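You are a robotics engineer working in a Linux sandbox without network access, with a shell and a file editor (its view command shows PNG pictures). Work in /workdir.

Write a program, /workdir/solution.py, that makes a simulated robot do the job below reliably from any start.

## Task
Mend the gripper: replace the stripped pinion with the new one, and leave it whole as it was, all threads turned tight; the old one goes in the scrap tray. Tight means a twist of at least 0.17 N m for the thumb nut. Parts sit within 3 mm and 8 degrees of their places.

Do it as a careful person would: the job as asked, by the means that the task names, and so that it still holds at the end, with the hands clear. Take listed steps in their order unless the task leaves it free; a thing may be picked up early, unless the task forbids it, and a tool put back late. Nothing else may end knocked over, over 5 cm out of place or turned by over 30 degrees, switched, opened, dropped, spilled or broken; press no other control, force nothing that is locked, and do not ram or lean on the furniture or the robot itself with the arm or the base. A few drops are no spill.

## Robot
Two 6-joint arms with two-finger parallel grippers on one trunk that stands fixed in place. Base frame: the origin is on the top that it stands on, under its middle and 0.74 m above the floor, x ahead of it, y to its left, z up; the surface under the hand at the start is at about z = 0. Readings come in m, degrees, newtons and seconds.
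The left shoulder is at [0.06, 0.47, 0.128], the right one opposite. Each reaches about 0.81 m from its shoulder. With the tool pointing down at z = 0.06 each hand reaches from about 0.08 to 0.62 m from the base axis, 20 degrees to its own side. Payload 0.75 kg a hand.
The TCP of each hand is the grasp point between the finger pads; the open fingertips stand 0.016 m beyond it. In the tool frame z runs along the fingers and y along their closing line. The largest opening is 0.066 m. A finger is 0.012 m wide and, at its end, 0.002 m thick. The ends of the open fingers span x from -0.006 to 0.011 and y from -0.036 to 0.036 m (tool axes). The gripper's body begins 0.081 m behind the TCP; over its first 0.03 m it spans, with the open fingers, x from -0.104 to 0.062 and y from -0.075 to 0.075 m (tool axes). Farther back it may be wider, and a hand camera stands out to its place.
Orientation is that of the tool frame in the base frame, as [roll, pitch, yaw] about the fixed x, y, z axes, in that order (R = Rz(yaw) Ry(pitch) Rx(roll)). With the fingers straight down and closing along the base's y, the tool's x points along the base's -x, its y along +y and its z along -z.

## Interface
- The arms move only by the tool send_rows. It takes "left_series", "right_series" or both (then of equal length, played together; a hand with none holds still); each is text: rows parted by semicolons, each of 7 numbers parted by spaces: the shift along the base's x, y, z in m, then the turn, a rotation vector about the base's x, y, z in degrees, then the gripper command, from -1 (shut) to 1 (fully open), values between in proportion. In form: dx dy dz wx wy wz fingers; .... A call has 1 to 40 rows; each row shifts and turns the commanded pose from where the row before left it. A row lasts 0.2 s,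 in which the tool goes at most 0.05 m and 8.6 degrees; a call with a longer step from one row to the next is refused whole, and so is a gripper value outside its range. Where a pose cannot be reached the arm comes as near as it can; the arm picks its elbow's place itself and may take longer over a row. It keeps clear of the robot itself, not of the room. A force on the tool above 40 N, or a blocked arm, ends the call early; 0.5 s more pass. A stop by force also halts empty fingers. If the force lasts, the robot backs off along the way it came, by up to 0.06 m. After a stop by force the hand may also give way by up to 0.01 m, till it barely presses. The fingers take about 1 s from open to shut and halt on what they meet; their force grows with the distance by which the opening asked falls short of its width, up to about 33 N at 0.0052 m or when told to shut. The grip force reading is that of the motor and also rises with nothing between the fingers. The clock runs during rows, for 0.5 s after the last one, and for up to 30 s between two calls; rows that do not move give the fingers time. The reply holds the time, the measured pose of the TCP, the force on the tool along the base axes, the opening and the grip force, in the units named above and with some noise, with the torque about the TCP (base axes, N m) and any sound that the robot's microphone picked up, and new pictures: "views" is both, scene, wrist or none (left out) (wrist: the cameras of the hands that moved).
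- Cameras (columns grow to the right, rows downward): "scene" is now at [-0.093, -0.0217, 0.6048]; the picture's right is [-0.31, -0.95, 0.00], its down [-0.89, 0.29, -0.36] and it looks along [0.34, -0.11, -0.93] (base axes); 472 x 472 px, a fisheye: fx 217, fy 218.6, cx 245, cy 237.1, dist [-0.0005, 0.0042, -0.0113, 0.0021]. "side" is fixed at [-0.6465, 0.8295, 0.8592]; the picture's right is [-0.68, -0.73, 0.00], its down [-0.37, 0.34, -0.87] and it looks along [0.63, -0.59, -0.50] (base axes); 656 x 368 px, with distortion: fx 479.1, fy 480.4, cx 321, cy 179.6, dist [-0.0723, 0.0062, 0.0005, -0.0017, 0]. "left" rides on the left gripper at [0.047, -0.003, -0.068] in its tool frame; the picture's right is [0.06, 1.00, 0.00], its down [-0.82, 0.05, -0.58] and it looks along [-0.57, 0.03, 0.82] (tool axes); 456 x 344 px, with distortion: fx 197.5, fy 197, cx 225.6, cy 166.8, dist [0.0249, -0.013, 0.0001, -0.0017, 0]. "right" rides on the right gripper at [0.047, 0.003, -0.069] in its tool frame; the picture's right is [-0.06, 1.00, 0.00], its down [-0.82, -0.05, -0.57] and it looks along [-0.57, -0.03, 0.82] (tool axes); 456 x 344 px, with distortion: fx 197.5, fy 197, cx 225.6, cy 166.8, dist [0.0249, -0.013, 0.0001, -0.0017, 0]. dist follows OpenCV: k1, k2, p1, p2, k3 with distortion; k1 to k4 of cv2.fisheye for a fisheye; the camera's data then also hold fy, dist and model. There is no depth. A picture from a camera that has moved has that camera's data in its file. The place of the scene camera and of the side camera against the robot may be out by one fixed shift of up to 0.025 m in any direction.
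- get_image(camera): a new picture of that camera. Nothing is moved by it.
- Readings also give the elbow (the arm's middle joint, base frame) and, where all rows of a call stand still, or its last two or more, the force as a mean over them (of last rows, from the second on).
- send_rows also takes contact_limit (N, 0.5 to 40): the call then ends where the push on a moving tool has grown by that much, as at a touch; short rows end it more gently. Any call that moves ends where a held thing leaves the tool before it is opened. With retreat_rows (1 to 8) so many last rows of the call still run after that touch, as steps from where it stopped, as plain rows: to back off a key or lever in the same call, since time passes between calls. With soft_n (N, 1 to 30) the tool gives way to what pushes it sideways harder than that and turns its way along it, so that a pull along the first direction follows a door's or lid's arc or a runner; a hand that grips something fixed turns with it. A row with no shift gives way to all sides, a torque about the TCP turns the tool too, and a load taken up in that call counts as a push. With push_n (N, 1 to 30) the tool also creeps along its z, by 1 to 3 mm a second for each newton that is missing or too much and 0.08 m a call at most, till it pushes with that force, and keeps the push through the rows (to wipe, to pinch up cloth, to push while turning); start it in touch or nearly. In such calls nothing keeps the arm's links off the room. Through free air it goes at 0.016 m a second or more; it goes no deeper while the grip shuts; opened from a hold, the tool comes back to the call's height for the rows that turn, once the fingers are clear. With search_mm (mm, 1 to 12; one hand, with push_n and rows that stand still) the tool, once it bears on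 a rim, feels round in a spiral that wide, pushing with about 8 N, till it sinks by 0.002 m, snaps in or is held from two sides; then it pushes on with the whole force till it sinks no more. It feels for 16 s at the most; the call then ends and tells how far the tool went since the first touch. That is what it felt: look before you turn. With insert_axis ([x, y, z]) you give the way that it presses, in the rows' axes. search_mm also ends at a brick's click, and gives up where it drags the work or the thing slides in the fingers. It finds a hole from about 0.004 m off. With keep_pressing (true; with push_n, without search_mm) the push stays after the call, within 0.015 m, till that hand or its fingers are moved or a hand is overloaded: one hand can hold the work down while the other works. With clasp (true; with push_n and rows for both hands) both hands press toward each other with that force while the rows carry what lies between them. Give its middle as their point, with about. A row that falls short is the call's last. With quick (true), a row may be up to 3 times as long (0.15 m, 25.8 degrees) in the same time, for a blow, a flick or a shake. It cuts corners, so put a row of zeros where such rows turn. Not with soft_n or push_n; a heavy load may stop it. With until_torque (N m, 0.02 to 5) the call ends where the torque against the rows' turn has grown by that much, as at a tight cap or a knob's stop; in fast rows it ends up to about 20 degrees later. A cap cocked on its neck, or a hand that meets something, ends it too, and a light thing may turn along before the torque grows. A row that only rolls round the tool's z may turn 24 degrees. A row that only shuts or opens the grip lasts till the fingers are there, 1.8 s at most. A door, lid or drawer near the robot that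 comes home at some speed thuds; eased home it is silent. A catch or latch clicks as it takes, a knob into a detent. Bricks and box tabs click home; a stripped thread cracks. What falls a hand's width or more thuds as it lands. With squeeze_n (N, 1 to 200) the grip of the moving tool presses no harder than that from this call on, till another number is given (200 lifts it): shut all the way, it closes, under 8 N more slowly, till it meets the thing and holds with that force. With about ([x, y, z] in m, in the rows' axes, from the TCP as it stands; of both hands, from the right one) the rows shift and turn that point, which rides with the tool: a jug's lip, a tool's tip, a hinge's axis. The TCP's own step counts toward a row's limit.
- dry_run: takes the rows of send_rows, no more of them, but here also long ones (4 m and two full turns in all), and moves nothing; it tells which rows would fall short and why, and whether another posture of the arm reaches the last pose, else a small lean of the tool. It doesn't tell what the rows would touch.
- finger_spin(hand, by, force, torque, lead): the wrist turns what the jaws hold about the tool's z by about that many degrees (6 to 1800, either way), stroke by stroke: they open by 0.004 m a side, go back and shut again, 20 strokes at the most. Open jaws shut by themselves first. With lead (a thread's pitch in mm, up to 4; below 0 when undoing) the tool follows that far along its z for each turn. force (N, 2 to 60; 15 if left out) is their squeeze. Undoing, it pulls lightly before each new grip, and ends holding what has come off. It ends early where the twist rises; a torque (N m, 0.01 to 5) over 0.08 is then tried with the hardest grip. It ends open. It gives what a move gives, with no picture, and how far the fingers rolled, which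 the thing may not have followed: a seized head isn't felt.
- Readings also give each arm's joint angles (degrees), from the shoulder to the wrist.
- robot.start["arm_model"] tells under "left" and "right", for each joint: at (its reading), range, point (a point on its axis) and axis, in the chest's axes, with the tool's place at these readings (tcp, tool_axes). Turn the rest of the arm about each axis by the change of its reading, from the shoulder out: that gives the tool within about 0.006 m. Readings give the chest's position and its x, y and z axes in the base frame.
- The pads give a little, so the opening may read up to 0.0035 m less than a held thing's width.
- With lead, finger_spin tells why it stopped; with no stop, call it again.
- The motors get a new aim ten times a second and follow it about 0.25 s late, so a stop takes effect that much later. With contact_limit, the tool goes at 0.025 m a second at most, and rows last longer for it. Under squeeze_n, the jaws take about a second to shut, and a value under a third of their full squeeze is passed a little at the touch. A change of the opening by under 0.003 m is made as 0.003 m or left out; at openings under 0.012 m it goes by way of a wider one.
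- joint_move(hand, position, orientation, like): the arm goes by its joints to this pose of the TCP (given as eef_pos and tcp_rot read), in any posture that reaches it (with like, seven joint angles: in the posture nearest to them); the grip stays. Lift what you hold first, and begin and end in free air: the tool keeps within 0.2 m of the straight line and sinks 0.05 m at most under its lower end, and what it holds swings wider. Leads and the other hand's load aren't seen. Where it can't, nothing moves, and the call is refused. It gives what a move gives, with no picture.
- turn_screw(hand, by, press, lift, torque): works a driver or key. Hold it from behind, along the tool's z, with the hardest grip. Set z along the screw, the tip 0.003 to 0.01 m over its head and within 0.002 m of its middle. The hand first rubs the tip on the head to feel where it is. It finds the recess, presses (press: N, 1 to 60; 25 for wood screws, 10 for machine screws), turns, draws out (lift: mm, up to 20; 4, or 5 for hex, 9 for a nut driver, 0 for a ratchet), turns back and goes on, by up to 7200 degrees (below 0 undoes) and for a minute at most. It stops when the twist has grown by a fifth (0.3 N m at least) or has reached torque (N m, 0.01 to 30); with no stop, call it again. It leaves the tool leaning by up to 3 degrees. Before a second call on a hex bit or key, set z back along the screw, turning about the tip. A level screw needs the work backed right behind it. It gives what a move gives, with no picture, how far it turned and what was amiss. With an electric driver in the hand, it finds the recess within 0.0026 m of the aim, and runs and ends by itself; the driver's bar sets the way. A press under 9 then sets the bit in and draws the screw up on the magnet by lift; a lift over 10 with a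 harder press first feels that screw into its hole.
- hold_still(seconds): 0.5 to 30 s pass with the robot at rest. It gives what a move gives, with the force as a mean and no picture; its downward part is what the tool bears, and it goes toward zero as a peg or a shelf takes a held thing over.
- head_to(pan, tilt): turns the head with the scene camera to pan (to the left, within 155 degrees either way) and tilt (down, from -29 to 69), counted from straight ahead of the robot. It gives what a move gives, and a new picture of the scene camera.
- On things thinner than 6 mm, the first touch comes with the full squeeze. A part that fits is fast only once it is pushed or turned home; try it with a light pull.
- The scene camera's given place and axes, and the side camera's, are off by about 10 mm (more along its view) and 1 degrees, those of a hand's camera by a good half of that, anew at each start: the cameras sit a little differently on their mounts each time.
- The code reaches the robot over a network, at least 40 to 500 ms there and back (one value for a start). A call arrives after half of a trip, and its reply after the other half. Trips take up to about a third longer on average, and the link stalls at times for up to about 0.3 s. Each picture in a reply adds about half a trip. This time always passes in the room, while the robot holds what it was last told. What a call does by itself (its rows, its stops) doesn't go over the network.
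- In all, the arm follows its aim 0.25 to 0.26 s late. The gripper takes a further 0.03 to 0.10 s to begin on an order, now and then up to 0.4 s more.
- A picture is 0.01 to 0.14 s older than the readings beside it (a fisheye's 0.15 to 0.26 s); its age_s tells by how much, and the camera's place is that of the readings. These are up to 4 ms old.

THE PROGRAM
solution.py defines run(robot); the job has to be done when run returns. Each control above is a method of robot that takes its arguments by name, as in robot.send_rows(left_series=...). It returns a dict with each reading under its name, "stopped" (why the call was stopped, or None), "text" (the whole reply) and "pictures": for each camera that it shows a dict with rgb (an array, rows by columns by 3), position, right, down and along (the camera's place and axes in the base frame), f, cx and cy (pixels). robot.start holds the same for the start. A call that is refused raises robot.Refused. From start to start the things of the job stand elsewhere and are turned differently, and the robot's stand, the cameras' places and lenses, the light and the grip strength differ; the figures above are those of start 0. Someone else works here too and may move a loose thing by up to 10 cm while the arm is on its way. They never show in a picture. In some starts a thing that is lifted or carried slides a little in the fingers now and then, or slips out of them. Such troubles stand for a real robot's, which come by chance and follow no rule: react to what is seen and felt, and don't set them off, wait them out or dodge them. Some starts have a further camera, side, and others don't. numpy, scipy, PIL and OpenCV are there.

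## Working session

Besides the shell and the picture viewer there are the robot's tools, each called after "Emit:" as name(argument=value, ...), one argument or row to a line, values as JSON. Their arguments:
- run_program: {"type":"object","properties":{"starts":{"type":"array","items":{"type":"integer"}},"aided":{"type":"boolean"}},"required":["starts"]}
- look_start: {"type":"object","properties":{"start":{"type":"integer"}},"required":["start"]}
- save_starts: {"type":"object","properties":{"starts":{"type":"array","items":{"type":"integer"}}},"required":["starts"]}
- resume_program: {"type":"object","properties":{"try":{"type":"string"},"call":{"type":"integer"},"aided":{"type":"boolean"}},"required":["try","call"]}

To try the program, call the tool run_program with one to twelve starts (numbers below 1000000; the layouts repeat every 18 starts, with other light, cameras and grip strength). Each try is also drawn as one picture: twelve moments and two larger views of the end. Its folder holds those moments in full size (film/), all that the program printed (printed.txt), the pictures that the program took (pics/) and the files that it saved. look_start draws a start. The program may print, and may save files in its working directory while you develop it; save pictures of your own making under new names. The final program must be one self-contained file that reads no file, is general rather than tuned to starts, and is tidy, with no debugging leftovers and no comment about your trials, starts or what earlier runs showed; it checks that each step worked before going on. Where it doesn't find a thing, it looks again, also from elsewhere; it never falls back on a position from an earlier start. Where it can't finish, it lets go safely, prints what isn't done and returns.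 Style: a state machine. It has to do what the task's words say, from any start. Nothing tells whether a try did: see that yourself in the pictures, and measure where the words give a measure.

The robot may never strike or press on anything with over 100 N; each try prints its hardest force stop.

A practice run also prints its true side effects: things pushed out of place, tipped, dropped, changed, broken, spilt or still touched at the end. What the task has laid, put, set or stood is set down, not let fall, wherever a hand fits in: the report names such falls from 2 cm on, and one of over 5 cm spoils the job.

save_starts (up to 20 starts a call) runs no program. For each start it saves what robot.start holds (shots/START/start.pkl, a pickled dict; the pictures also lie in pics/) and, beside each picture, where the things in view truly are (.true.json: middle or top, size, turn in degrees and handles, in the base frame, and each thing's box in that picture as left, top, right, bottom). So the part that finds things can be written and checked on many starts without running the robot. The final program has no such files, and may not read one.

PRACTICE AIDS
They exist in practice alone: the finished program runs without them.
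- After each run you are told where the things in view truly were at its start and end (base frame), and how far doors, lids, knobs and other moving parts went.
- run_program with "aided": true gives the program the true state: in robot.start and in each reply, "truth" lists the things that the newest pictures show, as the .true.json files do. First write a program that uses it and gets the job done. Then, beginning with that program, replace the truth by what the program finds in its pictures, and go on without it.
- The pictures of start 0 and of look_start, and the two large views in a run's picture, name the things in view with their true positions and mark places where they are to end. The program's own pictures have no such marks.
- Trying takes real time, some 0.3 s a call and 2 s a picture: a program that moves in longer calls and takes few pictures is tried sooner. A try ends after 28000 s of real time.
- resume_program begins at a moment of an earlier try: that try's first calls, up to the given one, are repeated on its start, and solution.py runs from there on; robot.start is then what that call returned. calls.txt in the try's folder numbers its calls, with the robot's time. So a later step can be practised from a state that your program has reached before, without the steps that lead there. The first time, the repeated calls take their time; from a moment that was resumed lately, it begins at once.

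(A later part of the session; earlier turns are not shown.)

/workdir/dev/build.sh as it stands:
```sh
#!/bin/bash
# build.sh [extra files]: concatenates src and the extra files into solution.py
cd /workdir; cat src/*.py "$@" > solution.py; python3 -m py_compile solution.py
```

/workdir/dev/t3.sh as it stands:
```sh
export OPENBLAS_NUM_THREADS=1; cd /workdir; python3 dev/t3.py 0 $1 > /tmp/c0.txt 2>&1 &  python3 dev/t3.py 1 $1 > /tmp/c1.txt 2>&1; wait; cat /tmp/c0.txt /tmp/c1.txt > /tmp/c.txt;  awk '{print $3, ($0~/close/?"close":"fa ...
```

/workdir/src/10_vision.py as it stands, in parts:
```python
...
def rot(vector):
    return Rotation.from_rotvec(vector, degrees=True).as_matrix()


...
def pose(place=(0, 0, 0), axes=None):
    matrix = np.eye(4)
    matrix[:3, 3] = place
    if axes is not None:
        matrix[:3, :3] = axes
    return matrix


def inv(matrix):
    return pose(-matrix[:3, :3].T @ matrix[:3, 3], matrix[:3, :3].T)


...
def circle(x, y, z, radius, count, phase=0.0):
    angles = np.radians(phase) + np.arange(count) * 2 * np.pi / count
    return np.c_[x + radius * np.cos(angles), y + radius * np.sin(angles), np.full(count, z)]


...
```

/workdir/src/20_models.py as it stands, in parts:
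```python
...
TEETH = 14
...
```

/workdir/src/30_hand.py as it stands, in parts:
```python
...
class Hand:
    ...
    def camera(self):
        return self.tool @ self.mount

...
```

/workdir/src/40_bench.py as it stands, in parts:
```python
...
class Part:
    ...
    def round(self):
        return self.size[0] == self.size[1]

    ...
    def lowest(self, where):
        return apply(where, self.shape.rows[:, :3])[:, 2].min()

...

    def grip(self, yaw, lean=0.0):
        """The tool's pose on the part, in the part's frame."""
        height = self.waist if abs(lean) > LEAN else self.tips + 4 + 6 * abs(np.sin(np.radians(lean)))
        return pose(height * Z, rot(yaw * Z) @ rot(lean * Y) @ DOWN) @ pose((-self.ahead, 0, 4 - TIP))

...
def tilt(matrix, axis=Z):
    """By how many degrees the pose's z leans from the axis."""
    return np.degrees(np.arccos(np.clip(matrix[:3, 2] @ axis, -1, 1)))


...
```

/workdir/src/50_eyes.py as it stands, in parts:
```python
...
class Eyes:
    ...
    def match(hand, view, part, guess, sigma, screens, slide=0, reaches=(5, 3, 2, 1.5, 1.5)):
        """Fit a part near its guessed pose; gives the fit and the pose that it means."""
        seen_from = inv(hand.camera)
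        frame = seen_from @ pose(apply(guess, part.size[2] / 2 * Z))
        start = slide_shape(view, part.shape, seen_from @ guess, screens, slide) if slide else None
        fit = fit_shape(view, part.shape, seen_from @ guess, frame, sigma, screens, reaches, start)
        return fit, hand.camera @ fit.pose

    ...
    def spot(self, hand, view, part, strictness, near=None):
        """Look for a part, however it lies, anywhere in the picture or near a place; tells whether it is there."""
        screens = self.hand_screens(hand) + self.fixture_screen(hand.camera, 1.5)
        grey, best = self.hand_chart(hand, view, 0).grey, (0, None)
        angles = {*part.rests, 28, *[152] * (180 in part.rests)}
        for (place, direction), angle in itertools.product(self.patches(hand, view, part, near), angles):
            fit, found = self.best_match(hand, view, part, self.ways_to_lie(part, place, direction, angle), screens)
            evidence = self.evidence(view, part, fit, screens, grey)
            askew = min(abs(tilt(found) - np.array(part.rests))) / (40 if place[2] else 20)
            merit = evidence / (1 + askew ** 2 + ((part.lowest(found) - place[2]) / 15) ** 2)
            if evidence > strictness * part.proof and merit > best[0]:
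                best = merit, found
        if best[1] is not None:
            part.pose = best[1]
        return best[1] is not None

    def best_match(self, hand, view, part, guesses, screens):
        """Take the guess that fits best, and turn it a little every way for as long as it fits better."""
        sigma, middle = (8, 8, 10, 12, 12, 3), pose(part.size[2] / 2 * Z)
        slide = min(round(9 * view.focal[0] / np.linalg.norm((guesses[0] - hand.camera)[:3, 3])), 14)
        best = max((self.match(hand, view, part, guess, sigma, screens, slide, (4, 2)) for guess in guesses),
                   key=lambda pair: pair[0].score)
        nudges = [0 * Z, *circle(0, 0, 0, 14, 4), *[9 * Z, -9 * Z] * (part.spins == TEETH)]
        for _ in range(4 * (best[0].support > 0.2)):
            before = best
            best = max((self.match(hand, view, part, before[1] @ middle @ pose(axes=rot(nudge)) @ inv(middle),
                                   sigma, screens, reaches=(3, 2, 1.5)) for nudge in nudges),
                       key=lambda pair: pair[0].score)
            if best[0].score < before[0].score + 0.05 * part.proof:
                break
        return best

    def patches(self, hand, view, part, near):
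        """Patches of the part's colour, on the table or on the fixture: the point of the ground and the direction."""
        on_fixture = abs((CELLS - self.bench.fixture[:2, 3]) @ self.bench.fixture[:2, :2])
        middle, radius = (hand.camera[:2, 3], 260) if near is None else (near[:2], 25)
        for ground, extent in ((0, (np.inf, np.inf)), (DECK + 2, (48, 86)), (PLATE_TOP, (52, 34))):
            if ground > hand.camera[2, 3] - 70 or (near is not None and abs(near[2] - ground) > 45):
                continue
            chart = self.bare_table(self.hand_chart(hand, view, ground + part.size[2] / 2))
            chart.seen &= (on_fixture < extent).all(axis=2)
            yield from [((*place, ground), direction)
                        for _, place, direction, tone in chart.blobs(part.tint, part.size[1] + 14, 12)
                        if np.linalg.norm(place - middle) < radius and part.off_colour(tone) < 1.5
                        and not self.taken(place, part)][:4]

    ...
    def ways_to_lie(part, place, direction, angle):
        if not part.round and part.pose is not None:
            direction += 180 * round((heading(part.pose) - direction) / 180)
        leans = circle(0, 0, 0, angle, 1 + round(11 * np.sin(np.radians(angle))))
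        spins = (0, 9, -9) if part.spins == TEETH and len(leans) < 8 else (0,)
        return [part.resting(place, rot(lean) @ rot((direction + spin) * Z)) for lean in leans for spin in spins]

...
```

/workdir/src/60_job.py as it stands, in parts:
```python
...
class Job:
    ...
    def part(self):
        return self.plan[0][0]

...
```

```bash
cd /workdir; python3 - <<'E'
def sub(f,a,b):
    s=open(f).read(); assert s.count(a)==1,(f,a,s.count(a)); open(f,'w').write(s.replace(a,b))
def cut(f,a,b,new):
    s=open(f).read(); i=s.index(a); j=s.index(b,i); open(f,'w').write(s[:i]+new+s[j:])
Y='src/50_eyes.py'; B='src/40_bench.py'
sub(B,'''    def grip(self, yaw''','''    def likelihood(self, where, ground):
        """How likely it is to lie so, from 0 to 1."""
        askew = min(abs(tilt(where) - np.array(self.rests))) / (40 if ground else 22)
        return 1 / (1 + askew ** 2 + ((self.lowest(where) - ground) / 18) ** 2)

    def grip(self, yaw''')
cut(Y,"            fit, found = self.best_match(","            if evidence > strictness",'''            guesses = self.ways_to_lie(part, place, direction, angle)
            fit, found = self.best_match(hand, view, part, guesses, place[2], screens)
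            evidence = self.evidence(view, part, fit, screens, grey)
            merit = evidence * part.likelihood(found, place[2])
''')
cut(Y,"    def best_match(","    def patches(",'''    def best_match(self, hand, view, part, guesses, ground, screens):
        """Take the guess that fits best, and turn it a little every way for as long as it fits better."""
        def merit(match):
            return match[0].score * part.likelihood(match[1], ground) ** 0.5

        sigma, middle = (8, 8, 10, 12, 12, 3), pose(part.size[2] / 2 * Z)
        slide = min(round(9 * view.focal[0] / np.linalg.norm(guesses[0][:3, 3] - hand.camera[:3, 3])), 14)
        best = max((self.match(hand, view, part, guess, sigma, screens, slide, (4, 2)) for guess in guesses), key=merit)
        nudges = [0 * Z, *circle(0, 0, 0, 14, 4), *[9 * Z, -9 * Z] * (part.spins == TEETH)]
        for _ in range(4 * (best[0].support > 0.2)):
            before = best
            guesses = [best[1] @ middle @ pose(axes=rot(nudge)) @ inv(middle) for nudge in nudges]
            best = max((self.match(hand, view, part, guess, sigma, screens, 0, (3, 2, 1.5)) for guess in guesses),
                       key=merit)
            if merit(best) < merit(before) + 0.05 * part.proof:
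                break
        return best

''')
E
bash dev/t3.sh close; grep "ok.*close" /tmp/c.txt | python3 -c "
import sys,re
e=[]
for l in sys.stdin:
    t=re.findall(r'\] t(\d+)',l); a,b=int(t[0]),int(t[1])
    if 'bush' in l: a,b=min(a,180-a),min(b,180-b)
    if abs(a-b)>7: print(l.strip())
"
```

```text
     11 MISS close
     68 ok close
116 87 MISS stripped close [ 148. -171.   13.] t121 best 0 3.2s
118 69 MISS bridge p close [ 318. -431.    4.] t0 best -1 0.1s
122 59 MISS near thu close [161. -65. 124.] t0 best -1 0.2s
119 11 MISS new pini close [106. 169.  10.] t0 best 0 2.2s
119 14 MISS new pini close [106. 169.  10.] t0 best -1 0.2s
119 17 MISS new pini close [106. 169.  10.] t0 best -1 0.2s
near  72 91 106 113 128 136 148 150 161
new  110 165 173 189 195 196 200 201 218 219 221 225 236 237 237 240 242 243 253 267 268 270 281 284 288 294
far  60 68 85 95 124 132 151 195
bush  70 71 95 96 101 103 119
stripped  62 96 101 118 118 143 154 176 199
bridge  209 221 242 271 292 307 309 324 332
118 17 ok new pini close [107.  52.  10.] t180 -> [110.  48.   8.] t164 ev 173 s0.77/208 4.0s
118 78 ok bush close [130. -88.  88.] t0 -> [129. -90.  87.] t13 ev 70 s0.75/89 1.2s
118 87 ok stripped close [148. -36.  84.] t180 -> [151. -42.  79.] t163 ev 62 s0.64/127 5.5s
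122 68 ok bridge p close [ 221. -291.    4.] t0 -> [ 221. -294.    5.] t8 ev 292 s0.81/314 2.5s
119 83 ok bridge p close [ 230. -177.    4.] t0 -> [ 227. -171.    2.] t8 ev 242 s0.85/256 1.5s
119 101 ok stripped close [256. 115.  10.] t0 -> [249. 118.  -5.] t11 ev 101 s0.46/209 5.2s
123 77 ok bush close [57. 60.  6.] t180 -> [49. 60.  1.] t10 ev 95 s0.82/102 0.6s
```

```bash
cd /workdir; dev/build.sh dev/log.py; cp -r src dev/src020
```

```text
(no output)
```

Emit:
run_program(
  starts=[198,199,200,201,202,203,204,205,206,207,208,209],
  aided=true,
)

```text
start 198: the program ran to its end; ended at 2202 s after 1132 calls; force stops 0; side effects: none; picture: runs/020_start198/film.png
truly, at the start (base frame, m): new pinion middle [0.196, 0.231, 0.01], turned -20.0 degrees; bridge plate middle [0.14, -0.07, 0.11], turned -90.0 degrees; thumb nut middle [0.104, -0.07, 0.124], turned -90.0 degrees; thumb nut middle [0.176, -0.07, 0.124], turned -90.0 degrees; scrap tray top [0.082, -0.23, 0.004], turned -118.0 degrees; light switch rocker middle [0.586, -0.586, 0.453], turned to 7.0 degrees (shut -7.0, open 7.0); second light switch rocker middle [0.586, -0.613, 0.453], turned to 7.0 degrees (shut -7.0, open 7.0); leaflet middle [0.431, -0.004, 0.133], turned -80.0 degrees; scrap tray middle [0.082, -0.23, 0.016], turned -118.0 degrees
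truly, at the end (base frame, m): new pinion middle [0.14, -0.07, 0.084], turned -65.0 degrees; bridge plate middle [0.141, -0.069, 0.11], turned -90.0 degrees; thumb nut middle [0.104, -0.07, 0.124], turned -78.0 degrees; thumb nut middle [0.176, -0.07, 0.124], turned 152.0 degrees; stripped pinion middle [0.084, -0.231, 0.014], turned -30.0 degrees; scrap tray top [0.082, -0.23, 0.004], turned -118.0 degrees; scrap tray middle [0.082, -0.23, 0.016], turned -118.0 degrees; peg stand middle [0.16, 0.17, 0.012], turned -90.0 degrees; light switch rocker middle [0.586, -0.586, 0.453], turned to 7.0 degrees (shut -7.0, open 7.0); second light switch rocker middle [0.586, -0.613, 0.453], turned to 7.0 degrees (shut -7.0, open 7.0)
truly, parts that move: light switch rocker turns from -7 (shut) to 7 (open) degrees: 7 at the start, 7 to 7 on the way, 7 at the end; second light switch rocker turns from -7 (shut) to 7 (open) degrees: 7 at the start, 7 to 7 on the way, 7 at the end
left 0 looks 151 calls 1132 real 1628 cpu 60

start 199: the program ran to its end; ended at 2415 s after 1146 calls; force stops 0; side effects: none; picture: runs/020_start199/film.png
truly, at the start (base frame, m): new pinion middle [0.26, 0.109, 0.01], turned -78.0 degrees; brass bush middle [0.14, 0.03, 0.1], turned -90.0 degrees; bridge plate middle [0.14, 0.03, 0.11], turned -90.0 degrees; thumb nut middle [0.104, 0.03, 0.124], turned -90.0 degrees; thumb nut middle [0.176, 0.03, 0.124], turned -90.0 degrees; stripped pinion middle [0.14, 0.03, 0.084], turned -90.0 degrees; scrap tray top [0.153, -0.272, 0.004], turned -56.0 degrees; leaflet middle [0.44, 0.159, 0.133], turned -102.0 degrees; peg stand middle [0.16, 0.27, 0.012], turned -90.0 degrees; scrap tray middle [0.153, -0.272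, 0.016], turned -56.0 degrees
truly, at the end (base frame, m): new pinion middle [0.14, 0.03, 0.084], turned -64.0 degrees; brass bush middle [0.14, 0.03, 0.1], turned 6.0 degrees; bridge plate middle [0.14, 0.031, 0.11], turned -90.0 degrees; thumb nut middle [0.104, 0.03, 0.124], turned -85.0 degrees; thumb nut middle [0.176, 0.03, 0.124], turned -23.0 degrees; stripped pinion middle [0.153, -0.273, 0.014], turned -11.0 degrees; scrap tray top [0.153, -0.271, 0.004], turned -56.0 degrees; scrap tray middle [0.153, -0.271, 0.016], turned -56.0 degrees; peg stand middle [0.16, 0.27, 0.012], turned -90.0 degrees; light switch rocker middle [0.586, -0.486, 0.453], turned to 7.0 degrees (shut -7.0, open 7.0); leaflet middle [0.44, 0.159, 0.133], turned -102.0 degrees; second light switch rocker middle [0.586, -0.513, 0.453], turned to 7.0 degrees (shut -7.0, open 7.0)
truly, parts that move: light switch rocker turns from -7 (shut) to 7 (open) degrees: 7 at the start, 7 to 7 on the way, 7 at the end; second light switch rocker turns from -7 (shut) to 7 (open) degrees: 7 at the start, 7 to 7 on the way, 7 at the end
pick_up: the far thumb nut isn't where it was
left 0 looks 160 calls 1146 real 1767 cpu 107

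start 200: the program ran to its end; ended at 2471 s after 1355 calls; force stops 0; side effects: none; picture: runs/020_start200/film.png
truly, at the start (base frame, m): new pinion middle [0.291, 0.056, 0.017], turned 42.0 degrees; bridge plate middle [0.19, -0.02, 0.11], turned -90.0 degrees; thumb nut middle [0.154, -0.02, 0.124], turned -90.0 degrees; thumb nut middle [0.226, -0.02, 0.124], turned -90.0 degrees; stripped pinion middle [0.19, -0.02, 0.084], turned -90.0 degrees; scrap tray top [0.103, -0.177, 0.004], turned -121.0 degrees; leaflet middle [0.49, 0.021, 0.133], turned -98.0 degrees; peg stand middle [0.274, 0.108, 0.012], turned -106.0 degrees; scrap tray middle [0.103, -0.177, 0.016], turned -121.0 degrees
truly, at the end (base frame, m): new pinion middle [0.19, -0.02, 0.084], turned -64.0 degrees; bridge plate middle [0.191, -0.02, 0.11], turned -90.0 degrees; thumb nut middle [0.154, -0.02, 0.124], turned -53.0 degrees; thumb nut middle [0.226, -0.02, 0.124], turned 138.0 degrees; stripped pinion middle [0.103, -0.17, 0.014], turned -51.0 degrees; scrap tray top [0.103, -0.176, 0.004], turned -121.0 degrees; scrap tray middle [0.103, -0.176, 0.016], turned -121.0 degrees; peg stand middle [0.274, 0.108, 0.012], turned -106.0 degrees; light switch rocker middle [0.636, -0.536, 0.453], turned to 7.0 degrees (shut -7.0, open 7.0); second light switch rocker middle [0.636, -0.563, 0.453], turned to 7.0 degrees (shut -7.0, open 7.0)
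truly, parts that move: light switch rocker turns from -7 (shut) to 7 (open) degrees: 7 at the start, 7 to 7 on the way, 7 at the end; second light switch rocker turns from -7 (shut) to 7 (open) degrees: 7 at the start, 7 to 7 on the way, 7 at the end
left 0 looks 174 calls 1355 real 1832 cpu 177

start 201: the program ran to its end; ended at 2050 s after 1184 calls; force stops 3, the hardest at 45 N; side effects: none; picture: runs/020_start201/film.png
truly, at the start (base frame, m): new pinion middle [0.286, 0.071, 0.01], turned 100.0 degrees; bridge plate middle [0.19, -0.02, 0.11], turned -90.0 degrees; thumb nut middle [0.154, -0.02, 0.124], turned -90.0 degrees; thumb nut middle [0.226, -0.02, 0.124], turned -90.0 degrees; stripped pinion middle [0.19, -0.02, 0.084], turned -90.0 degrees; scrap tray top [0.3, -0.323, 0.004], turned -98.0 degrees; leaflet middle [0.49, -0.075, 0.133], turned -94.0 degrees; scrap tray middle [0.3, -0.323, 0.016], turned -98.0 degrees; peg stand middle [0.21, 0.22, 0.012], turned -90.0 degrees
truly, at the end (base frame, m): new pinion middle [0.19, -0.02, 0.084], turned 116.0 degrees; bridge plate middle [0.19, -0.02, 0.11], turned -90.0 degrees; thumb nut middle [0.154, -0.02, 0.124], turned 59.0 degrees; thumb nut middle [0.226, -0.02, 0.124], turned 134.0 degrees; stripped pinion middle [0.3, -0.319, 0.014], turned -139.0 degrees; scrap tray top [0.3, -0.323, 0.004], turned -98.0 degrees; scrap tray middle [0.3, -0.323, 0.016], turned -98.0 degrees; peg stand middle [0.21, 0.22, 0.012], turned -90.0 degrees; light switch rocker middle [0.636, -0.536, 0.453], turned to 7.0 degrees (shut -7.0, open 7.0); second light switch rocker middle [0.636, -0.563, 0.453], turned to 7.0 degrees (shut -7.0, open 7.0)
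truly, parts that move: light switch rocker turns from -7 (shut) to 7 (open) degrees: 7 at the start, 7 to 7 on the way, 7 at the end; second light switch rocker turns from -7 (shut) to 7 (open) degrees: 7 at the start, 7 to 7 on the way, 7 at the end
park: the right arm was stopped: stopped in row 5 (right hand): the force on the tool passed its limit at 43 N (the readings are from after the stop); the commanded pose is now the measured one
park: the right arm was stopped: stopped in row 4 (right hand): the force on the tool passed its limit at 45 N (the readings are from after the stop); the commanded pose is now the measured one
park: the right arm was stopped: stopped in row 5 (right hand): the force on the tool passed its limit at 43 N (the readings are from after the stop); the commanded pose is now the measured one
left 0 looks 162 calls 1184 real 1616 cpu 82

start 202: the program ran to its end; ended at 2676 s after 1324 calls; force stops 0; side effects: none; picture: runs/020_start202/film.png
truly, at the start (base frame, m): new pinion middle [0.238, 0.217, 0.01], turned 164.0 degrees; bridge plate middle [0.14, 0.03, 0.11], turned -90.0 degrees; thumb nut middle [0.104, 0.03, 0.124], turned -90.0 degrees; thumb nut middle [0.176, 0.03, 0.124], turned -90.0 degrees; scrap tray top [0.152, -0.21, 0.004], turned -116.0 degrees; leaflet middle [0.392, 0.046, 0.133], turned -87.0 degrees; peg stand middle [0.16, 0.27, 0.012], turned -90.0 degrees; scrap tray middle [0.152, -0.21, 0.016], turned -116.0 degrees
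truly, at the end (base frame, m): new pinion middle [0.14, 0.03, 0.084], turned 90.0 degrees; bridge plate middle [0.141, 0.03, 0.11], turned -90.0 degrees; thumb nut middle [0.104, 0.03, 0.124], turned -91.0 degrees; thumb nut middle [0.176, 0.03, 0.124], turned -43.0 degrees; stripped pinion middle [0.154, -0.208, 0.014], turned -130.0 degrees; scrap tray top [0.153, -0.21, 0.004], turned -116.0 degrees; peg stand middle [0.16, 0.27, 0.012], turned -90.0 degrees; scrap tray middle [0.153, -0.21, 0.016], turned -116.0 degrees; light switch rocker middle [0.586, -0.486, 0.453], turned to 7.0 degrees (shut -7.0, open 7.0); second light switch rocker middle [0.586, -0.513, 0.453], turned to 7.0 degrees (shut -7.0, open 7.0); leaflet middle [0.392, 0.046, 0.133], turned -87.0 degrees
truly, parts that move: light switch rocker turns from -7 (shut) to 7 (open) degrees: 7 at the start, 7 to 7 on the way, 7 at the end; second light switch rocker turns from -7 (shut) to 7 (open) degrees: 7 at the start, 7 to 7 on the way, 7 at the end
pick_up: the new pinion isn't where it was
pick_up: the new pinion isn't where it was
pick_up: the new pinion isn't where it was
pick_up: the new pinion isn't where it was
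pick_up: the new pinion isn't where it was
pick_up: the new pinion isn't where it was
pick_up: the new pinion isn't where it was
pick_up: the new pinion isn't where it was
left 0 looks 193 calls 1324 real 1899 cpu 94

start 203: the program ran to its end; ended at 1652 s after 732 calls; force stops 1, the hardest at 40 N; side effects: none; picture: runs/020_start203/film.png
truly, at the start (base frame, m): new pinion middle [0.232, 0.005, 0.01], turned -78.0 degrees; bridge plate middle [0.14, 0.03, 0.11], turned -90.0 degrees; thumb nut middle [0.104, 0.03, 0.124], turned -90.0 degrees; thumb nut middle [0.176, 0.03, 0.124], turned -90.0 degrees; stripped pinion middle [0.14, 0.03, 0.084], turned -90.0 degrees; scrap tray top [0.151, -0.142, 0.004], turned -80.0 degrees; leaflet middle [0.382, -0.055, 0.133], turned -87.0 degrees; scrap tray middle [0.151, -0.142, 0.016], turned -80.0 degrees; peg stand middle [0.16, 0.27, 0.012], turned -90.0 degrees
truly, at the end (base frame, m): new pinion middle [0.232, 0.005, 0.01], turned -78.0 degrees; bridge plate middle [0.009, -0.173, 0.004], turned -88.0 degrees; thumb nut middle [0.281, -0.333, 0.01], turned -137.0 degrees; thumb nut middle [0.217, -0.269, 0.01], turned -140.0 degrees; stripped pinion middle [0.152, -0.139, 0.014], turned -170.0 degrees; scrap tray top [0.151, -0.142, 0.004], turned -80.0 degrees; peg stand middle [0.16, 0.27, 0.012], turned -90.0 degrees; light switch rocker middle [0.586, -0.486, 0.453], turned to 7.0 degrees (shut -7.0, open 7.0); second light switch rocker middle [0.586, -0.513, 0.453], turned to 7.0 degrees (shut -7.0, open 7.0); scrap tray middle [0.151, -0.142, 0.016], turned -80.0 degrees; leaflet middle [0.382, -0.055, 0.133], turned -87.0 degrees
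truly, parts that move: light switch rocker turns from -7 (shut) to 7 (open) degrees: 7 at the start, 7 to 7 on the way, 7 at the end; second light switch rocker turns from -7 (shut) to 7 (open) degrees: 7 at the start, 7 to 7 on the way, 7 at the end
unscrew: the right arm was stopped: stopped in row 4 (right hand): the force on the tool passed its limit at 40 N (the readings are from after the stop); the commanded pose is now the measured one
pick_up: the new pinion isn't where it was
pick_up: the new pinion isn't where it was
pick_up: the new pinion isn't where it was
pick_up: the new pinion isn't where it was
pick_up: the new pinion isn't where it was
pick_up: the new pinion isn't where it was
pick_up: the new pinion isn't where it was
pick_up: the new pinion isn't where it was
pick_up: the new pinion isn't where it was
Not done: the new pinion is still to be fitted.
Not done: the bush is still to be fitted.
Not done: the bridge plate is still to be fitted.
Not done: the far thumb nut is still to be fitted.
Not done: the near thumb nut is still to be fitted.
left 5 looks 119 calls 732 real 1160 cpu 129

start 204: the program ran to its end; ended at 4942 s after 2067 calls; force stops 0; side effects: none; picture: runs/020_start204/film.png
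truly, at the start (base frame, m): new pinion middle [0.279, 0.019, 0.01], turned -83.0 degrees; brass bush middle [0.19, 0.03, 0.1], turned -90.0 degrees; bridge plate middle [0.19, 0.03, 0.11], turned -90.0 degrees; thumb nut middle [0.154, 0.03, 0.124], turned -90.0 degrees; thumb nut middle [0.226, 0.03, 0.124], turned -90.0 degrees; stripped pinion middle [0.19, 0.03, 0.084], turned -90.0 degrees; scrap tray top [0.298, -0.202, 0.004], turned -104.0 degrees; scrap tray middle [0.298, -0.202, 0.016], turned -104.0 degrees; leaflet middle [0.513, -0.022, 0.133], turned -90.0 degrees; peg stand middle [0.21, 0.27, 0.012], turned -90.0 degrees
truly, at the end (base frame, m): new pinion middle [0.279, 0.019, 0.01], turned -83.0 degrees; brass bush middle [0.104, -0.212, 0.006], turned -62.0 degrees; bridge plate middle [0.263, -0.367, 0.004], turned -92.0 degrees; thumb nut middle [0.169, -0.19, 0.01], turned -4.0 degrees; thumb nut middle [0.121, -0.123, 0.01], turned -179.0 degrees; stripped pinion middle [0.297, -0.203, 0.014], turned -52.0 degrees; scrap tray top [0.299, -0.202, 0.004], turned -104.0 degrees; peg stand middle [0.21, 0.27, 0.012], turned -90.0 degrees; scrap tray middle [0.299, -0.202, 0.016], turned -104.0 degrees; light switch rocker middle [0.636, -0.486, 0.453], turned to 7.0 degrees (shut -7.0, open 7.0); second light switch rocker middle [0.636, -0.513, 0.453], turned to 7.0 degrees (shut -7.0, open 7.0)
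truly, parts that move: light switch rocker turns from -7 (shut) to 7 (open) degrees: 7 at the start, 7 to 7 on the way, 7 at the end; second light switch rocker turns from -7 (shut) to 7 (open) degrees: 7 at the start, 7 to 7 on the way, 7 at the end
pick_up: the new pinion isn't where it was
pick_up: the new pinion isn't where it was
pick_up: the new pinion isn't found
pick_up: the new pinion isn't where it was
pick_up: the new pinion isn't where it was
pick_up: the new pinion isn't where it was
pick_up: the new pinion isn't where it was
pick_up: the new pinion isn't where it was
pick_up: the new pinion isn't where it was
Not done: the new pinion is still to be fitted.
Not done: the bush is still to be fitted.
Not done: the bridge plate is still to be fitted.
Not done: the far thumb nut is still to be fitted.
Not done: the near thumb nut is still to be fitted.
left 5 looks 256 calls 2067 real 3590 cpu 1063

start 205: the program ran to its end; ended at 2329 s after 1247 calls; force stops 0; side effects: none; picture: runs/020_start205/film.png
truly, at the start (base frame, m): new pinion middle [0.091, 0.22, 0.01], turned -128.0 degrees; bridge plate middle [0.14, 0.03, 0.11], turned -90.0 degrees; thumb nut middle [0.104, 0.03, 0.124], turned -90.0 degrees; thumb nut middle [0.176, 0.03, 0.124], turned -90.0 degrees; scrap tray top [0.119, -0.185, 0.004], turned -117.0 degrees; leaflet middle [0.419, -0.015, 0.133], turned -77.0 degrees; peg stand middle [0.16, 0.27, 0.012], turned -90.0 degrees
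truly, at the end (base frame, m): new pinion middle [0.14, 0.03, 0.084], turned -167.0 degrees; brass bush middle [0.14, 0.03, 0.1], turned 117.0 degrees; bridge plate middle [0.14, 0.031, 0.11], turned -90.0 degrees; thumb nut middle [0.104, 0.03, 0.124], turned -79.0 degrees; thumb nut middle [0.176, 0.03, 0.124], turned 158.0 degrees; stripped pinion middle [0.119, -0.184, 0.014], turned -49.0 degrees; scrap tray top [0.119, -0.184, 0.004], turned -117.0 degrees; peg stand middle [0.16, 0.27, 0.012], turned -90.0 degrees; light switch rocker middle [0.586, -0.486, 0.453], turned to 7.0 degrees (shut -7.0, open 7.0); second light switch rocker middle [0.586, -0.513, 0.453], turned to 7.0 degrees (shut -7.0, open 7.0); scrap tray middle [0.119, -0.184, 0.016], turned -117.0 degrees
truly, parts that move: light switch rocker turns from -7 (shut) to 7 (open) degrees: 7 at the start, 7 to 7 on the way, 7 at the end; second light switch rocker turns from -7 (shut) to 7 (open) degrees: 7 at the start, 7 to 7 on the way, 7 at the end
lift: the right arm was stopped: stopped in row 5 (right hand): the held thing left the tool; the commanded pose is now the measured one
pick_up: the bush isn't where it was
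pick_up: the bush isn't where it was
release: the bush isn't in its seat
left 0 looks 169 calls 1247 real 1732 cpu 88

start 206: the program ran to its end; ended at 2155 s after 1183 calls; force stops 0; side effects: none; picture: runs/020_start206/film.png
truly, at the start (base frame, m): new pinion middle [0.209, 0.324, 0.01], turned 11.0 degrees; bridge plate middle [0.14, 0.03, 0.11], turned -90.0 degrees; thumb nut middle [0.104, 0.03, 0.124], turned -90.0 degrees; thumb nut middle [0.176, 0.03, 0.124], turned -90.0 degrees; stripped pinion middle [0.14, 0.03, 0.084], turned -90.0 degrees; scrap tray top [0.161, -0.261, 0.004], turned -56.0 degrees; leaflet middle [0.448, 0.095, 0.133], turned -89.0 degrees; peg stand middle [0.209, 0.268, 0.012], turned -75.0 degrees; scrap tray middle [0.161, -0.261, 0.016], turned -56.0 degrees
truly, at the end (base frame, m): new pinion middle [0.14, 0.03, 0.084], turned 12.0 degrees; bridge plate middle [0.14, 0.031, 0.11], turned -90.0 degrees; thumb nut middle [0.104, 0.03, 0.124], turned 173.0 degrees; thumb nut middle [0.176, 0.03, 0.124], turned 129.0 degrees; stripped pinion middle [0.163, -0.26, 0.014], turned -128.0 degrees; scrap tray top [0.161, -0.261, 0.004], turned -56.0 degrees; peg stand middle [0.21, 0.268, 0.012], turned -75.0 degrees; scrap tray middle [0.161, -0.261, 0.016], turned -56.0 degrees; light switch rocker middle [0.586, -0.486, 0.453], turned to 7.0 degrees (shut -7.0, open 7.0); second light switch rocker middle [0.586, -0.513, 0.453], turned to 7.0 degrees (shut -7.0, open 7.0); leaflet middle [0.448, 0.095, 0.133], turned -89.0 degrees
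truly, parts that move: light switch rocker turns from -7 (shut) to 7 (open) degrees: 7 at the start, 7 to 7 on the way, 7 at the end; second light switch rocker turns from -7 (shut) to 7 (open) degrees: 7 at the start, 7 to 7 on the way, 7 at the end
pick_up: the near thumb nut isn't where it was
left 0 looks 156 calls 1183 real 1650 cpu 74

start 207: the program ran to its end; ended at 2175 s after 1156 calls; force stops 0; side effects: none; picture: runs/020_start207/film.png
truly, at the start (base frame, m): new pinion middle [0.231, 0.185, 0.016], turned -162.0 degrees; bridge plate middle [0.14, 0.03, 0.11], turned -90.0 degrees; thumb nut middle [0.104, 0.03, 0.124], turned -90.0 degrees; thumb nut middle [0.176, 0.03, 0.124], turned -90.0 degrees; stripped pinion middle [0.14, 0.03, 0.084], turned -90.0 degrees; scrap tray top [0.22, -0.175, 0.004], turned -94.0 degrees; leaflet middle [0.404, 0.121, 0.133], turned -92.0 degrees; peg stand middle [0.229, 0.238, 0.012], turned -114.0 degrees; scrap tray middle [0.22, -0.175, 0.016], turned -94.0 degrees
truly, at the end (base frame, m): new pinion middle [0.14, 0.03, 0.084], turned -142.0 degrees; bridge plate middle [0.14, 0.031, 0.11], turned -90.0 degrees; thumb nut middle [0.104, 0.03, 0.124], turned -88.0 degrees; thumb nut middle [0.176, 0.03, 0.124], turned -132.0 degrees; stripped pinion middle [0.218, -0.174, 0.014], turned -51.0 degrees; scrap tray top [0.22, -0.174, 0.004], turned -94.0 degrees; peg stand middle [0.229, 0.238, 0.012], turned -114.0 degrees; scrap tray middle [0.22, -0.174, 0.016], turned -94.0 degrees; light switch rocker middle [0.586, -0.486, 0.453], turned to 7.0 degrees (shut -7.0, open 7.0); second light switch rocker middle [0.586, -0.513, 0.453], turned to 7.0 degrees (shut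 -7.0, open 7.0); leaflet middle [0.404, 0.121, 0.133], turned -92.0 degrees
truly, parts that move: light switch rocker turns from -7 (shut) to 7 (open) degrees: 7 at the start, 7 to 7 on the way, 7 at the end; second light switch rocker turns from -7 (shut) to 7 (open) degrees: 7 at the start, 7 to 7 on the way, 7 at the end
left 0 looks 160 calls 1156 real 1686 cpu 86

start 208: the program ran to its end; ended at 2209 s after 1108 calls; force stops 0; side effects: none; picture: runs/020_start208/film.png
truly, at the start (base frame, m): new pinion middle [0.139, 0.24, 0.01], turned -126.0 degrees; bridge plate middle [0.14, -0.07, 0.11], turned -90.0 degrees; thumb nut middle [0.104, -0.07, 0.124], turned -90.0 degrees; thumb nut middle [0.176, -0.07, 0.124], turned -90.0 degrees; scrap tray top [0.185, -0.271, 0.004], turned -78.0 degrees; scrap tray middle [0.185, -0.271, 0.016], turned -78.0 degrees; leaflet middle [0.345, 0.036, 0.133], turned -91.0 degrees; light switch rocker middle [0.586, -0.586, 0.453], turned to 7.0 degrees (shut -7.0, open 7.0)
truly, at the end (base frame, m): new pinion middle [0.14, -0.07, 0.084], turned -167.0 degrees; brass bush middle [0.14, -0.07, 0.1], turned -15.0 degrees; bridge plate middle [0.141, -0.07, 0.11], turned -90.0 degrees; thumb nut middle [0.104, -0.07, 0.124], turned -71.0 degrees; thumb nut middle [0.176, -0.07, 0.124], turned 106.0 degrees; stripped pinion middle [0.183, -0.271, 0.014], turned -30.0 degrees; scrap tray top [0.185, -0.27, 0.004], turned -78.0 degrees; scrap tray middle [0.185, -0.27, 0.016], turned -78.0 degrees; peg stand middle [0.16, 0.17, 0.012], turned -90.0 degrees; light switch rocker middle [0.586, -0.586, 0.453], turned to 7.0 degrees (shut -7.0, open 7.0); second light switch rocker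 middle [0.586, -0.613, 0.453], turned to 7.0 degrees (shut -7.0, open 7.0)
truly, parts that move: light switch rocker turns from -7 (shut) to 7 (open) degrees: 7 at the start, 7 to 7 on the way, 7 at the end; second light switch rocker turns from -7 (shut) to 7 (open) degrees: 7 at the start, 7 to 7 on the way, 7 at the end
left 0 looks 152 calls 1108 real 1647 cpu 78

start 209: the program ran to its end; ended at 2468 s after 1296 calls; force stops 0; side effects: none; picture: runs/020_start209/film.png
truly, at the start (base frame, m): new pinion middle [0.106, 0.169, 0.01], turned -171.0 degrees; bridge plate middle [0.14, 0.03, 0.11], turned -90.0 degrees; thumb nut middle [0.104, 0.03, 0.124], turned -90.0 degrees; thumb nut middle [0.176, 0.03, 0.124], turned -90.0 degrees; scrap tray top [0.075, -0.263, 0.004], turned -59.0 degrees; leaflet middle [0.394, 0.006, 0.133], turned -80.0 degrees; peg stand middle [0.16, 0.27, 0.012], turned -90.0 degrees; scrap tray middle [0.075, -0.263, 0.016], turned -59.0 degrees
truly, at the end (base frame, m): new pinion middle [0.14, 0.03, 0.084], turned -167.0 degrees; bridge plate middle [0.141, 0.031, 0.11], turned -90.0 degrees; thumb nut middle [0.104, 0.03, 0.124], turned -68.0 degrees; thumb nut middle [0.176, 0.03, 0.124], turned -42.0 degrees; stripped pinion middle [0.077, -0.265, 0.014], turned -35.0 degrees; scrap tray top [0.075, -0.263, 0.004], turned -59.0 degrees; peg stand middle [0.16, 0.27, 0.012], turned -90.0 degrees; scrap tray middle [0.075, -0.263, 0.016], turned -59.0 degrees; light switch rocker middle [0.586, -0.486, 0.453], turned to 7.0 degrees (shut -7.0, open 7.0); second light switch rocker middle [0.586, -0.513, 0.453], turned to 7.0 degrees (shut -7.0, open 7.0)
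truly, parts that move: light switch rocker turns from -7 (shut) to 7 (open) degrees: 7 at the start, 7 to 7 on the way, 7 at the end; second light switch rocker turns from -7 (shut) to 7 (open) degrees: 7 at the start, 7 to 7 on the way, 7 at the end
left 0 looks 165 calls 1296 real 1847 cpu 137
```

```bash
cd /workdir; for s in 202 203 204; do echo == $s; grep -v "^    t \|truth" runs/020_start$s/log.txt | awk '/STATE.*pick_up new/{f=1} f' | head -26 | cut -c1-190; done
```

```text
== 202
STATE 24 pick_up new pinion seat t 955.6 calls 469
  look 68 left t 974.3
    see_again new pinion True [((0.82), np.int64(338))] 1 at [246.99 223.81  -2.81] tilt 2.2 yaw 127.1 0.1s
  look 69 left t 989.5
    see_again new pinion True [((0.64), np.int64(340))] 1 at [244.62 220.67  -2.28] tilt 2.4 yaw 126.6 0.1s
  look 70 left t 994.5
    see_again new pinion True [((0.62), np.int64(316))] 1 at [242.73 218.73  -1.24] tilt 2.0 yaw 126.3 0.1s
  look 71 left t 999.1
    see_again new pinion True [((0.58), np.int64(283))] 1 at [241.26 217.84  -0.61] tilt 1.2 yaw 126.2 0.1s
  look 72 left t 1003.4
    see_again new pinion False [((0.62), np.int64(267))] 1 at [241.26 217.84  -0.61] tilt 1.2 yaw 126.2 0.1s
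TROUBLE pick_up Trouble("the new pinion isn't where it was")
STATE 25 recover new pinion seat t 1003.4 calls 493
STATE 26 locate new pinion seat t 1015.4 calls 497
STATE 27 pick_up new pinion seat t 1015.4 calls 497
  look 73 left t 1029.9
    see_again new pinion False [((0.24), np.int64(101))] 1 at [241.26 217.84  -0.61] tilt 1.2 yaw 126.2 0.1s
    spot new pinion True [((0.84), np.int64(342)), ((0.83), np.int64(338)), ((0.83), np.int64(334))] 306 at [246.96 223.76  -1.05] tilt 3.2 yaw -1.4 5.5s
  look 74 left t 1049.3
    spot new pinion True [((0.79), np.int64(197)), ((0.79), np.int64(196)), ((0.79), np.int64(196))] 275 at [243.04 220.25  -3.3 ] tilt 2.5 yaw -156.6 5.5s
  look 75 left t 1073.6
    see_again new pinion True [((0.64), np.int64(341))] 1 at [244.51 220.48  -2.76] tilt 2.5 yaw -156.3 0.1s
  look 76 left t 1078.6
    see_again new pinion True [((0.64), np.int64(324))] 1 at [242.66 218.71  -0.87] tilt 2.3 yaw -156.7 0.1s
  look 77 left t 1083.3
    see_again new pinion True [((0.58), np.int64(286))] 1 at [241.8  217.9   -0.25] tilt 2.0 yaw -156.9 0.1s
== 203
STATE 28 pick_up new pinion seat t 1089.1 calls 496
      TEXT stops so far: 1, the hardest at 40 N
      TEXT stops so far: 1, the hardest at 40 N
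      TEXT stops so far: 1, the hardest at 40 N
      TEXT stops so far: 1, the hardest at 40 N
      TEXT stops so far: 1, the hardest at 40 N
      TEXT stops so far: 1, the hardest at 40 N
      TEXT stops so far: 1, the hardest at 40 N
  look 74 right t 1104.2
    track  False [((0.85), np.int64(212)), ((0.85), np.int64(212))] 2 err [0.56 0.34 0.19] [ 0.45 -0.89  0.61] 0.1s
    see_again new pinion True [((0.55), np.int64(265))] 1 at [232.31   3.18   6.34] tilt 1.8 yaw 88.2 0.1s
      TEXT stops so far: 1, the hardest at 40 N
      TEXT stops so far: 1, the hardest at 40 N
      TEXT stops so far: 1, the hardest at 40 N
      TEXT stops so far: 1, the hardest at 40 N
  look 75 right t 1120.5
    track  True [((0.55), np.int64(803)), ((0.26), np.int64(377)), ((0.24), np.int64(348))] 3 err [-0.14 -1.91 -2.32] [ 0.56 -0.13  0.28] 0.2s
    see_again new pinion True [((0.55), np.int64(284))] 1 at [231.84   1.05  -1.78] tilt 1.2 yaw 87.8 0.1s
      TEXT stops so far: 1, the hardest at 40 N
      TEXT stops so far: 1, the hardest at 40 N
  look 76 right t 1126.3
    track  True [((0.48), np.int64(383)), ((0.48), np.int64(381)), ((0.25), np.int64(192))] 6 err [-0.78 -0.41 -2.11] [0.54 0.27 0.85] 0.4s
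    see_again new pinion True [((0.56), np.int64(268))] 1 at [231.55   1.29  -0.75] tilt 1.7 yaw 88.5 0.1s
      TEXT stops so far: 1, the hardest at 40 N
      TEXT stops so far: 1, the hardest at 40 N
  look 77 right t 1131.3
== 204
STATE 24 pick_up new pinion seat t 1711.6 calls 724
  look 96 right t 1724.6
    see_again new pinion True [((0.57), np.int64(246))] 1 at [ 421.38 -182.92   10.51] tilt 101.6 yaw 95.7 0.1s
  look 97 right t 1734.5
    see_again new pinion False [((0.14), np.int64(61))] 1 at [ 421.38 -182.92   10.51] tilt 101.6 yaw 95.7 0.1s
TROUBLE pick_up Trouble("the new pinion isn't where it was")
STATE 25 recover new pinion seat t 1734.5 calls 736
STATE 26 locate new pinion seat t 1742.9 calls 739
STATE 27 pick_up new pinion seat t 1742.9 calls 739
  look 98 right t 1751.0
    see_again new pinion False [((0.57), np.int64(245))] 1 at [ 421.38 -182.92   10.51] tilt 101.6 yaw 95.7 0.1s
    spot new pinion False [((0.35), np.int64(145)), ((0.34), np.int64(144)), ((0.34), np.int64(145))] 264 at [ 421.38 -182.92   10.51] tilt 101.6 yaw 95.7 5.2s
  look 99 scene
  look 100 right t 1770.7
    spot new pinion True [((0.63), np.int64(294)), ((0.62), np.int64(289)), ((0.62), np.int64(289))] 400 at [280.37  15.93  -4.3 ] tilt 0.4 yaw 58.6 7.9s
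  look 101 right t 1794.8
    track  False [((0.78), np.int64(199)), ((0.78), np.int64(198))] 2 err [-0.53  0.79  3.78] [1.9  2.5  1.59] 0.1s
    spot new pinion False [] 0 at [280.37  15.93  -4.3 ] tilt 0.4 yaw 58.6 0.1s
  look 102 right t 1810.2
    spot new pinion True [((0.55), np.int64(249)), ((0.55), np.int64(237)), ((0.55), np.int64(254))] 383 at [ 412.72 -174.18   19.97] tilt 130.8 yaw 49.6 6.2s
  look 103 right t 1832.1
    spot new pinion True [((0.61), np.int64(263)), ((0.61), np.int64(260)), ((0.61), np.int64(259))] 146 at [ 421.68 -142.31   14.59] tilt 104.9 yaw 76.2 3.0s
  look 104 right t 1846.9
    see_again new pinion False [((0.12), np.int64(52))] 1 at [ 421.68 -142.31   14.59] tilt 104.9 yaw 76.2 0.1s
TROUBLE pick_up Trouble("the new pinion isn't where it was")
STATE 28 recover new pinion seat t 1846.9 calls 785
```

```bash
cd /workdir; grep -n "^STATE\|TROUBLE" runs/020_start201/log.txt | cut -c1-100 | head -30; grep -B16 -m1 "^TROUBLE" runs/020_start201/log.txt | cut -c1-170;  grep -B12 -m1 "^TROUBLE" runs/020_start203/log.txt | cut -c1-170
```

```text
3:STATE 0 survey far thumb nut loose t 0.0 calls 2
18:STATE 1 register far thumb nut loose t 16.1 calls 14
74:STATE 2 take_off far thumb nut loose t 102.5 calls 57
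98:STATE 3 unscrew far thumb nut loose t 133.9 calls 74
232:STATE 4 lift far thumb nut loose t 323.7 calls 171
236:STATE 5 carry far thumb nut loose t 329.0 calls 174
241:STATE 6 park far thumb nut loose t 329.0 calls 175
267:STATE 7 take_off near thumb nut loose t 360.8 calls 194
286:STATE 8 unscrew near thumb nut loose t 378.1 calls 206
434:STATE 9 lift near thumb nut loose t 590.4 calls 314
438:STATE 10 carry near thumb nut loose t 595.7 calls 317
443:STATE 11 park near thumb nut loose t 595.7 calls 318
469:STATE 12 take_off bridge plate loose t 626.5 calls 337
491:STATE 13 lift bridge plate loose t 654.1 calls 352
498:STATE 14 carry bridge plate loose t 664.2 calls 358
503:STATE 15 park bridge plate loose t 664.2 calls 359
522:TROUBLE park Trouble('the right arm was stopped: stopped in row 5 (right hand): the force on the
523:STATE 16 recover bridge plate loose t 690.2 calls 374
540:STATE 17 carry bridge plate loose t 706.9 calls 382
544:STATE 18 park bridge plate loose t 706.9 calls 383
573:TROUBLE park Trouble('the right arm was stopped: stopped in row 4 (right hand): the force on the
574:STATE 19 recover bridge plate loose t 728.5 calls 397
591:STATE 20 carry bridge plate loose t 745.2 calls 405
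595:STATE 21 park bridge plate loose t 745.2 calls 406
624:TROUBLE park Trouble('the right arm was stopped: stopped in row 5 (right hand): the force on the
625:STATE 22 recover bridge plate loose t 767.3 calls 420
642:STATE 23 carry bridge plate loose t 783.9 calls 428
646:STATE 24 park bridge plate loose t 783.9 calls 429
682:STATE 25 take_off bush loose t 810.8 calls 446
714:STATE 26 lift bush loose t 835.1 calls 460
    t 668.6 r p [192.8 -20.8 205.7] r [ 0.1 -0.3 -1.6] gap 39.2 gf 32.1 F [-3.1, -10.3, -7.0] tw 0.03 q5 71.9 
    t 671.0 r p [ 163.  -142.1  205.9] r [ 0.2  0.  -0.5] gap 39.2 gf 31.7 F [1.8, 4.7, 0.0] tw -0.02 q5 69.5 
    t 673.4 r p [ 134.8 -261.7  206.5] r [ 0.5 -0.1  0.1] gap 39.2 gf 31.6 F [2.0, 7.0, 3.4] tw -0.04 q5 66.3 
    t 676.0 r p [ 136.5 -262.6  127.1] r [ 0.3 -0.2  0.1] gap 39.2 gf 32.0 F [1.2, -2.0, -1.4] tw -0.02 q5 65.8 
    t 678.2 r p [ 135.6 -261.6   60.9] r [ 0.   0.  -0.2] gap 39.2 gf 31.9 F [1.8, 0.0, 1.2] tw -0.05 q5 66.0 
  look 52 right t 678.2
    truth [('new pinio', [286, 71, 10], 100.0, 0), ('bridge pl', [135, -262, 49], -89.0, 0), ('thumb nut', [219, -180, 10], 59.0, 0), ('thumb nut', [112, -152, 10], -178.
    see_hold bridge plate True [((0.91), np.int64(191))] 1 hold [ 3.   -0.04 15.37] [-0.19 -0.02  0.17] 0.0s
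    t 680.9 r p [ 134.9 -262.4   29.7] r [-0.1  0.   0.2] gap 39.2 gf 32.4 F [-0.9, -3.5, 1.0] tw 0.06 q5 65.7 
    t 682.5 r p [ 134.5 -262.3   26.7] r [-0.1  0.   0.2] gap 39.2 gf 32.3 F [0.4, 1.5, 6.4] tw -0.01 q5 65.8 
    t 684.0 r p [ 134.4 -261.9   22.9] r [-0.2  0.   0.2] gap 39.2 gf 31.9 F [2.3, 1.1, 7.6] tw 0.05 q5 65.8 
    t 685.6 r p [ 134.5 -261.4   20.2] r [-0.1 -0.1  0.2] gap 39.2 gf 32.1 F [0.1, 1.6, 7.3] tw 0.04 q5 65.8 
    t 687.2 r p [ 134.6 -261.2   17. ] r [-0.1 -0.1  0.2] gap 39.2 gf 32.3 F [2.0, 1.4, 6.7] tw 0.05 q5 65.8 
    t 688.8 r p [ 134.5 -261.4   16.6] r [-0.1 -0.1  0.3] gap 39.2 gf 32.3 F [-0.4, 1.2, 21.7] tw 0.08 q5 65.8 
    t 690.2 r p [ 134.5 -261.4   16.7] r [ 0.1 -0.1  0.3] gap 39.2 gf 31.7 F [-1.3, -1.5, 2.7] tw 0.06 q5 65.6 stopped in row 5 (right hand): the force on the tool passed
      TEXT stops so far: 1, the hardest at 43 N
TROUBLE park Trouble('the right arm was stopped: stopped in row 5 (right hand): the force on the tool passed its limit at 43 N (the readings are from after the stop); the
    t 666.1 r p [106.1  27.2 142. ] r [ -0.1   0.4 -73.2] gap 34.6 gf 0.0 F [1.8, 11.4, 3.5] tw 0.02 q5 158.0 
  look 40 right t 666.1
    truth [('new pinio', [232, 5, 10], -78.0, 0), ('bridge pl', [140, 30, 110], -90.0, 0), ('thumb nut', [104, 30, 129], -101.0, 0), ('thumb nut', [217, -269, 10], -140.0
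    track  True [((0.56), np.int64(817)), ((0.25), np.int64(324)), ((0.2), np.int64(316))] 3 err [ 0.53  0.74 -0.79] [-0.22 -1.16  0.82] 0.4s
    see_on_pin near thumb nut True [((0.71), np.int64(123)), ((0.71), np.int64(122)), ((0.7), np.int64(121))] 3 rise 3.91 0.1s
    t 669.9 r p [106.3  26.9 139.1] r [ -0.1  -0.  -73.4] gap 34.6 gf 0.2 F [-0.2, 3.0, 1.3] tw -0.01 q5 158.3 
    t 671.7 r p [106.   26.9 139.1] r [ -0.1  -0.  -73.4] gap 23.6 gf 33.4 F [0.0, 2.7, 0.2] tw -0.01 q5 158.3 
    t 675.9 r p [105.9  27.4 139.4] r [  0.3   0.  106.4] gap 23.2 gf 33.2 F [-1.1, -7.6, -0.4] tw -0.07 q5 -21.5 
    t 677.8 r p [105.8  27.7 139.6] r [ -0.1   0.6 106.5] gap 23.2 gf 32.7 F [-1.5, -15.7, -11.8] tw 0.02 q5 -21.6 
    t 679.7 r p [105.8  27.7 139.6] r [ -0.2   0.6 106.4] gap 23.2 gf 32.7 F [-0.1, 2.5, -10.8] tw 0.08 q5 -21.4 
    t 681.3 r p [106.3  26.5 142.2] r [ -0.5   0.7 106.4] gap 22.8 gf 33.0 F [0.9, 7.2, 5.1] tw -0.03 q5 -21.4 stopped in row 4 (right hand): the force on the tool passed
      TEXT stops so far: 1, the hardest at 40 N
TROUBLE unscrew Trouble('the right arm was stopped: stopped in row 4 (right hand): the force on the tool passed its limit at 40 N (the readings are from after the stop); 
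```

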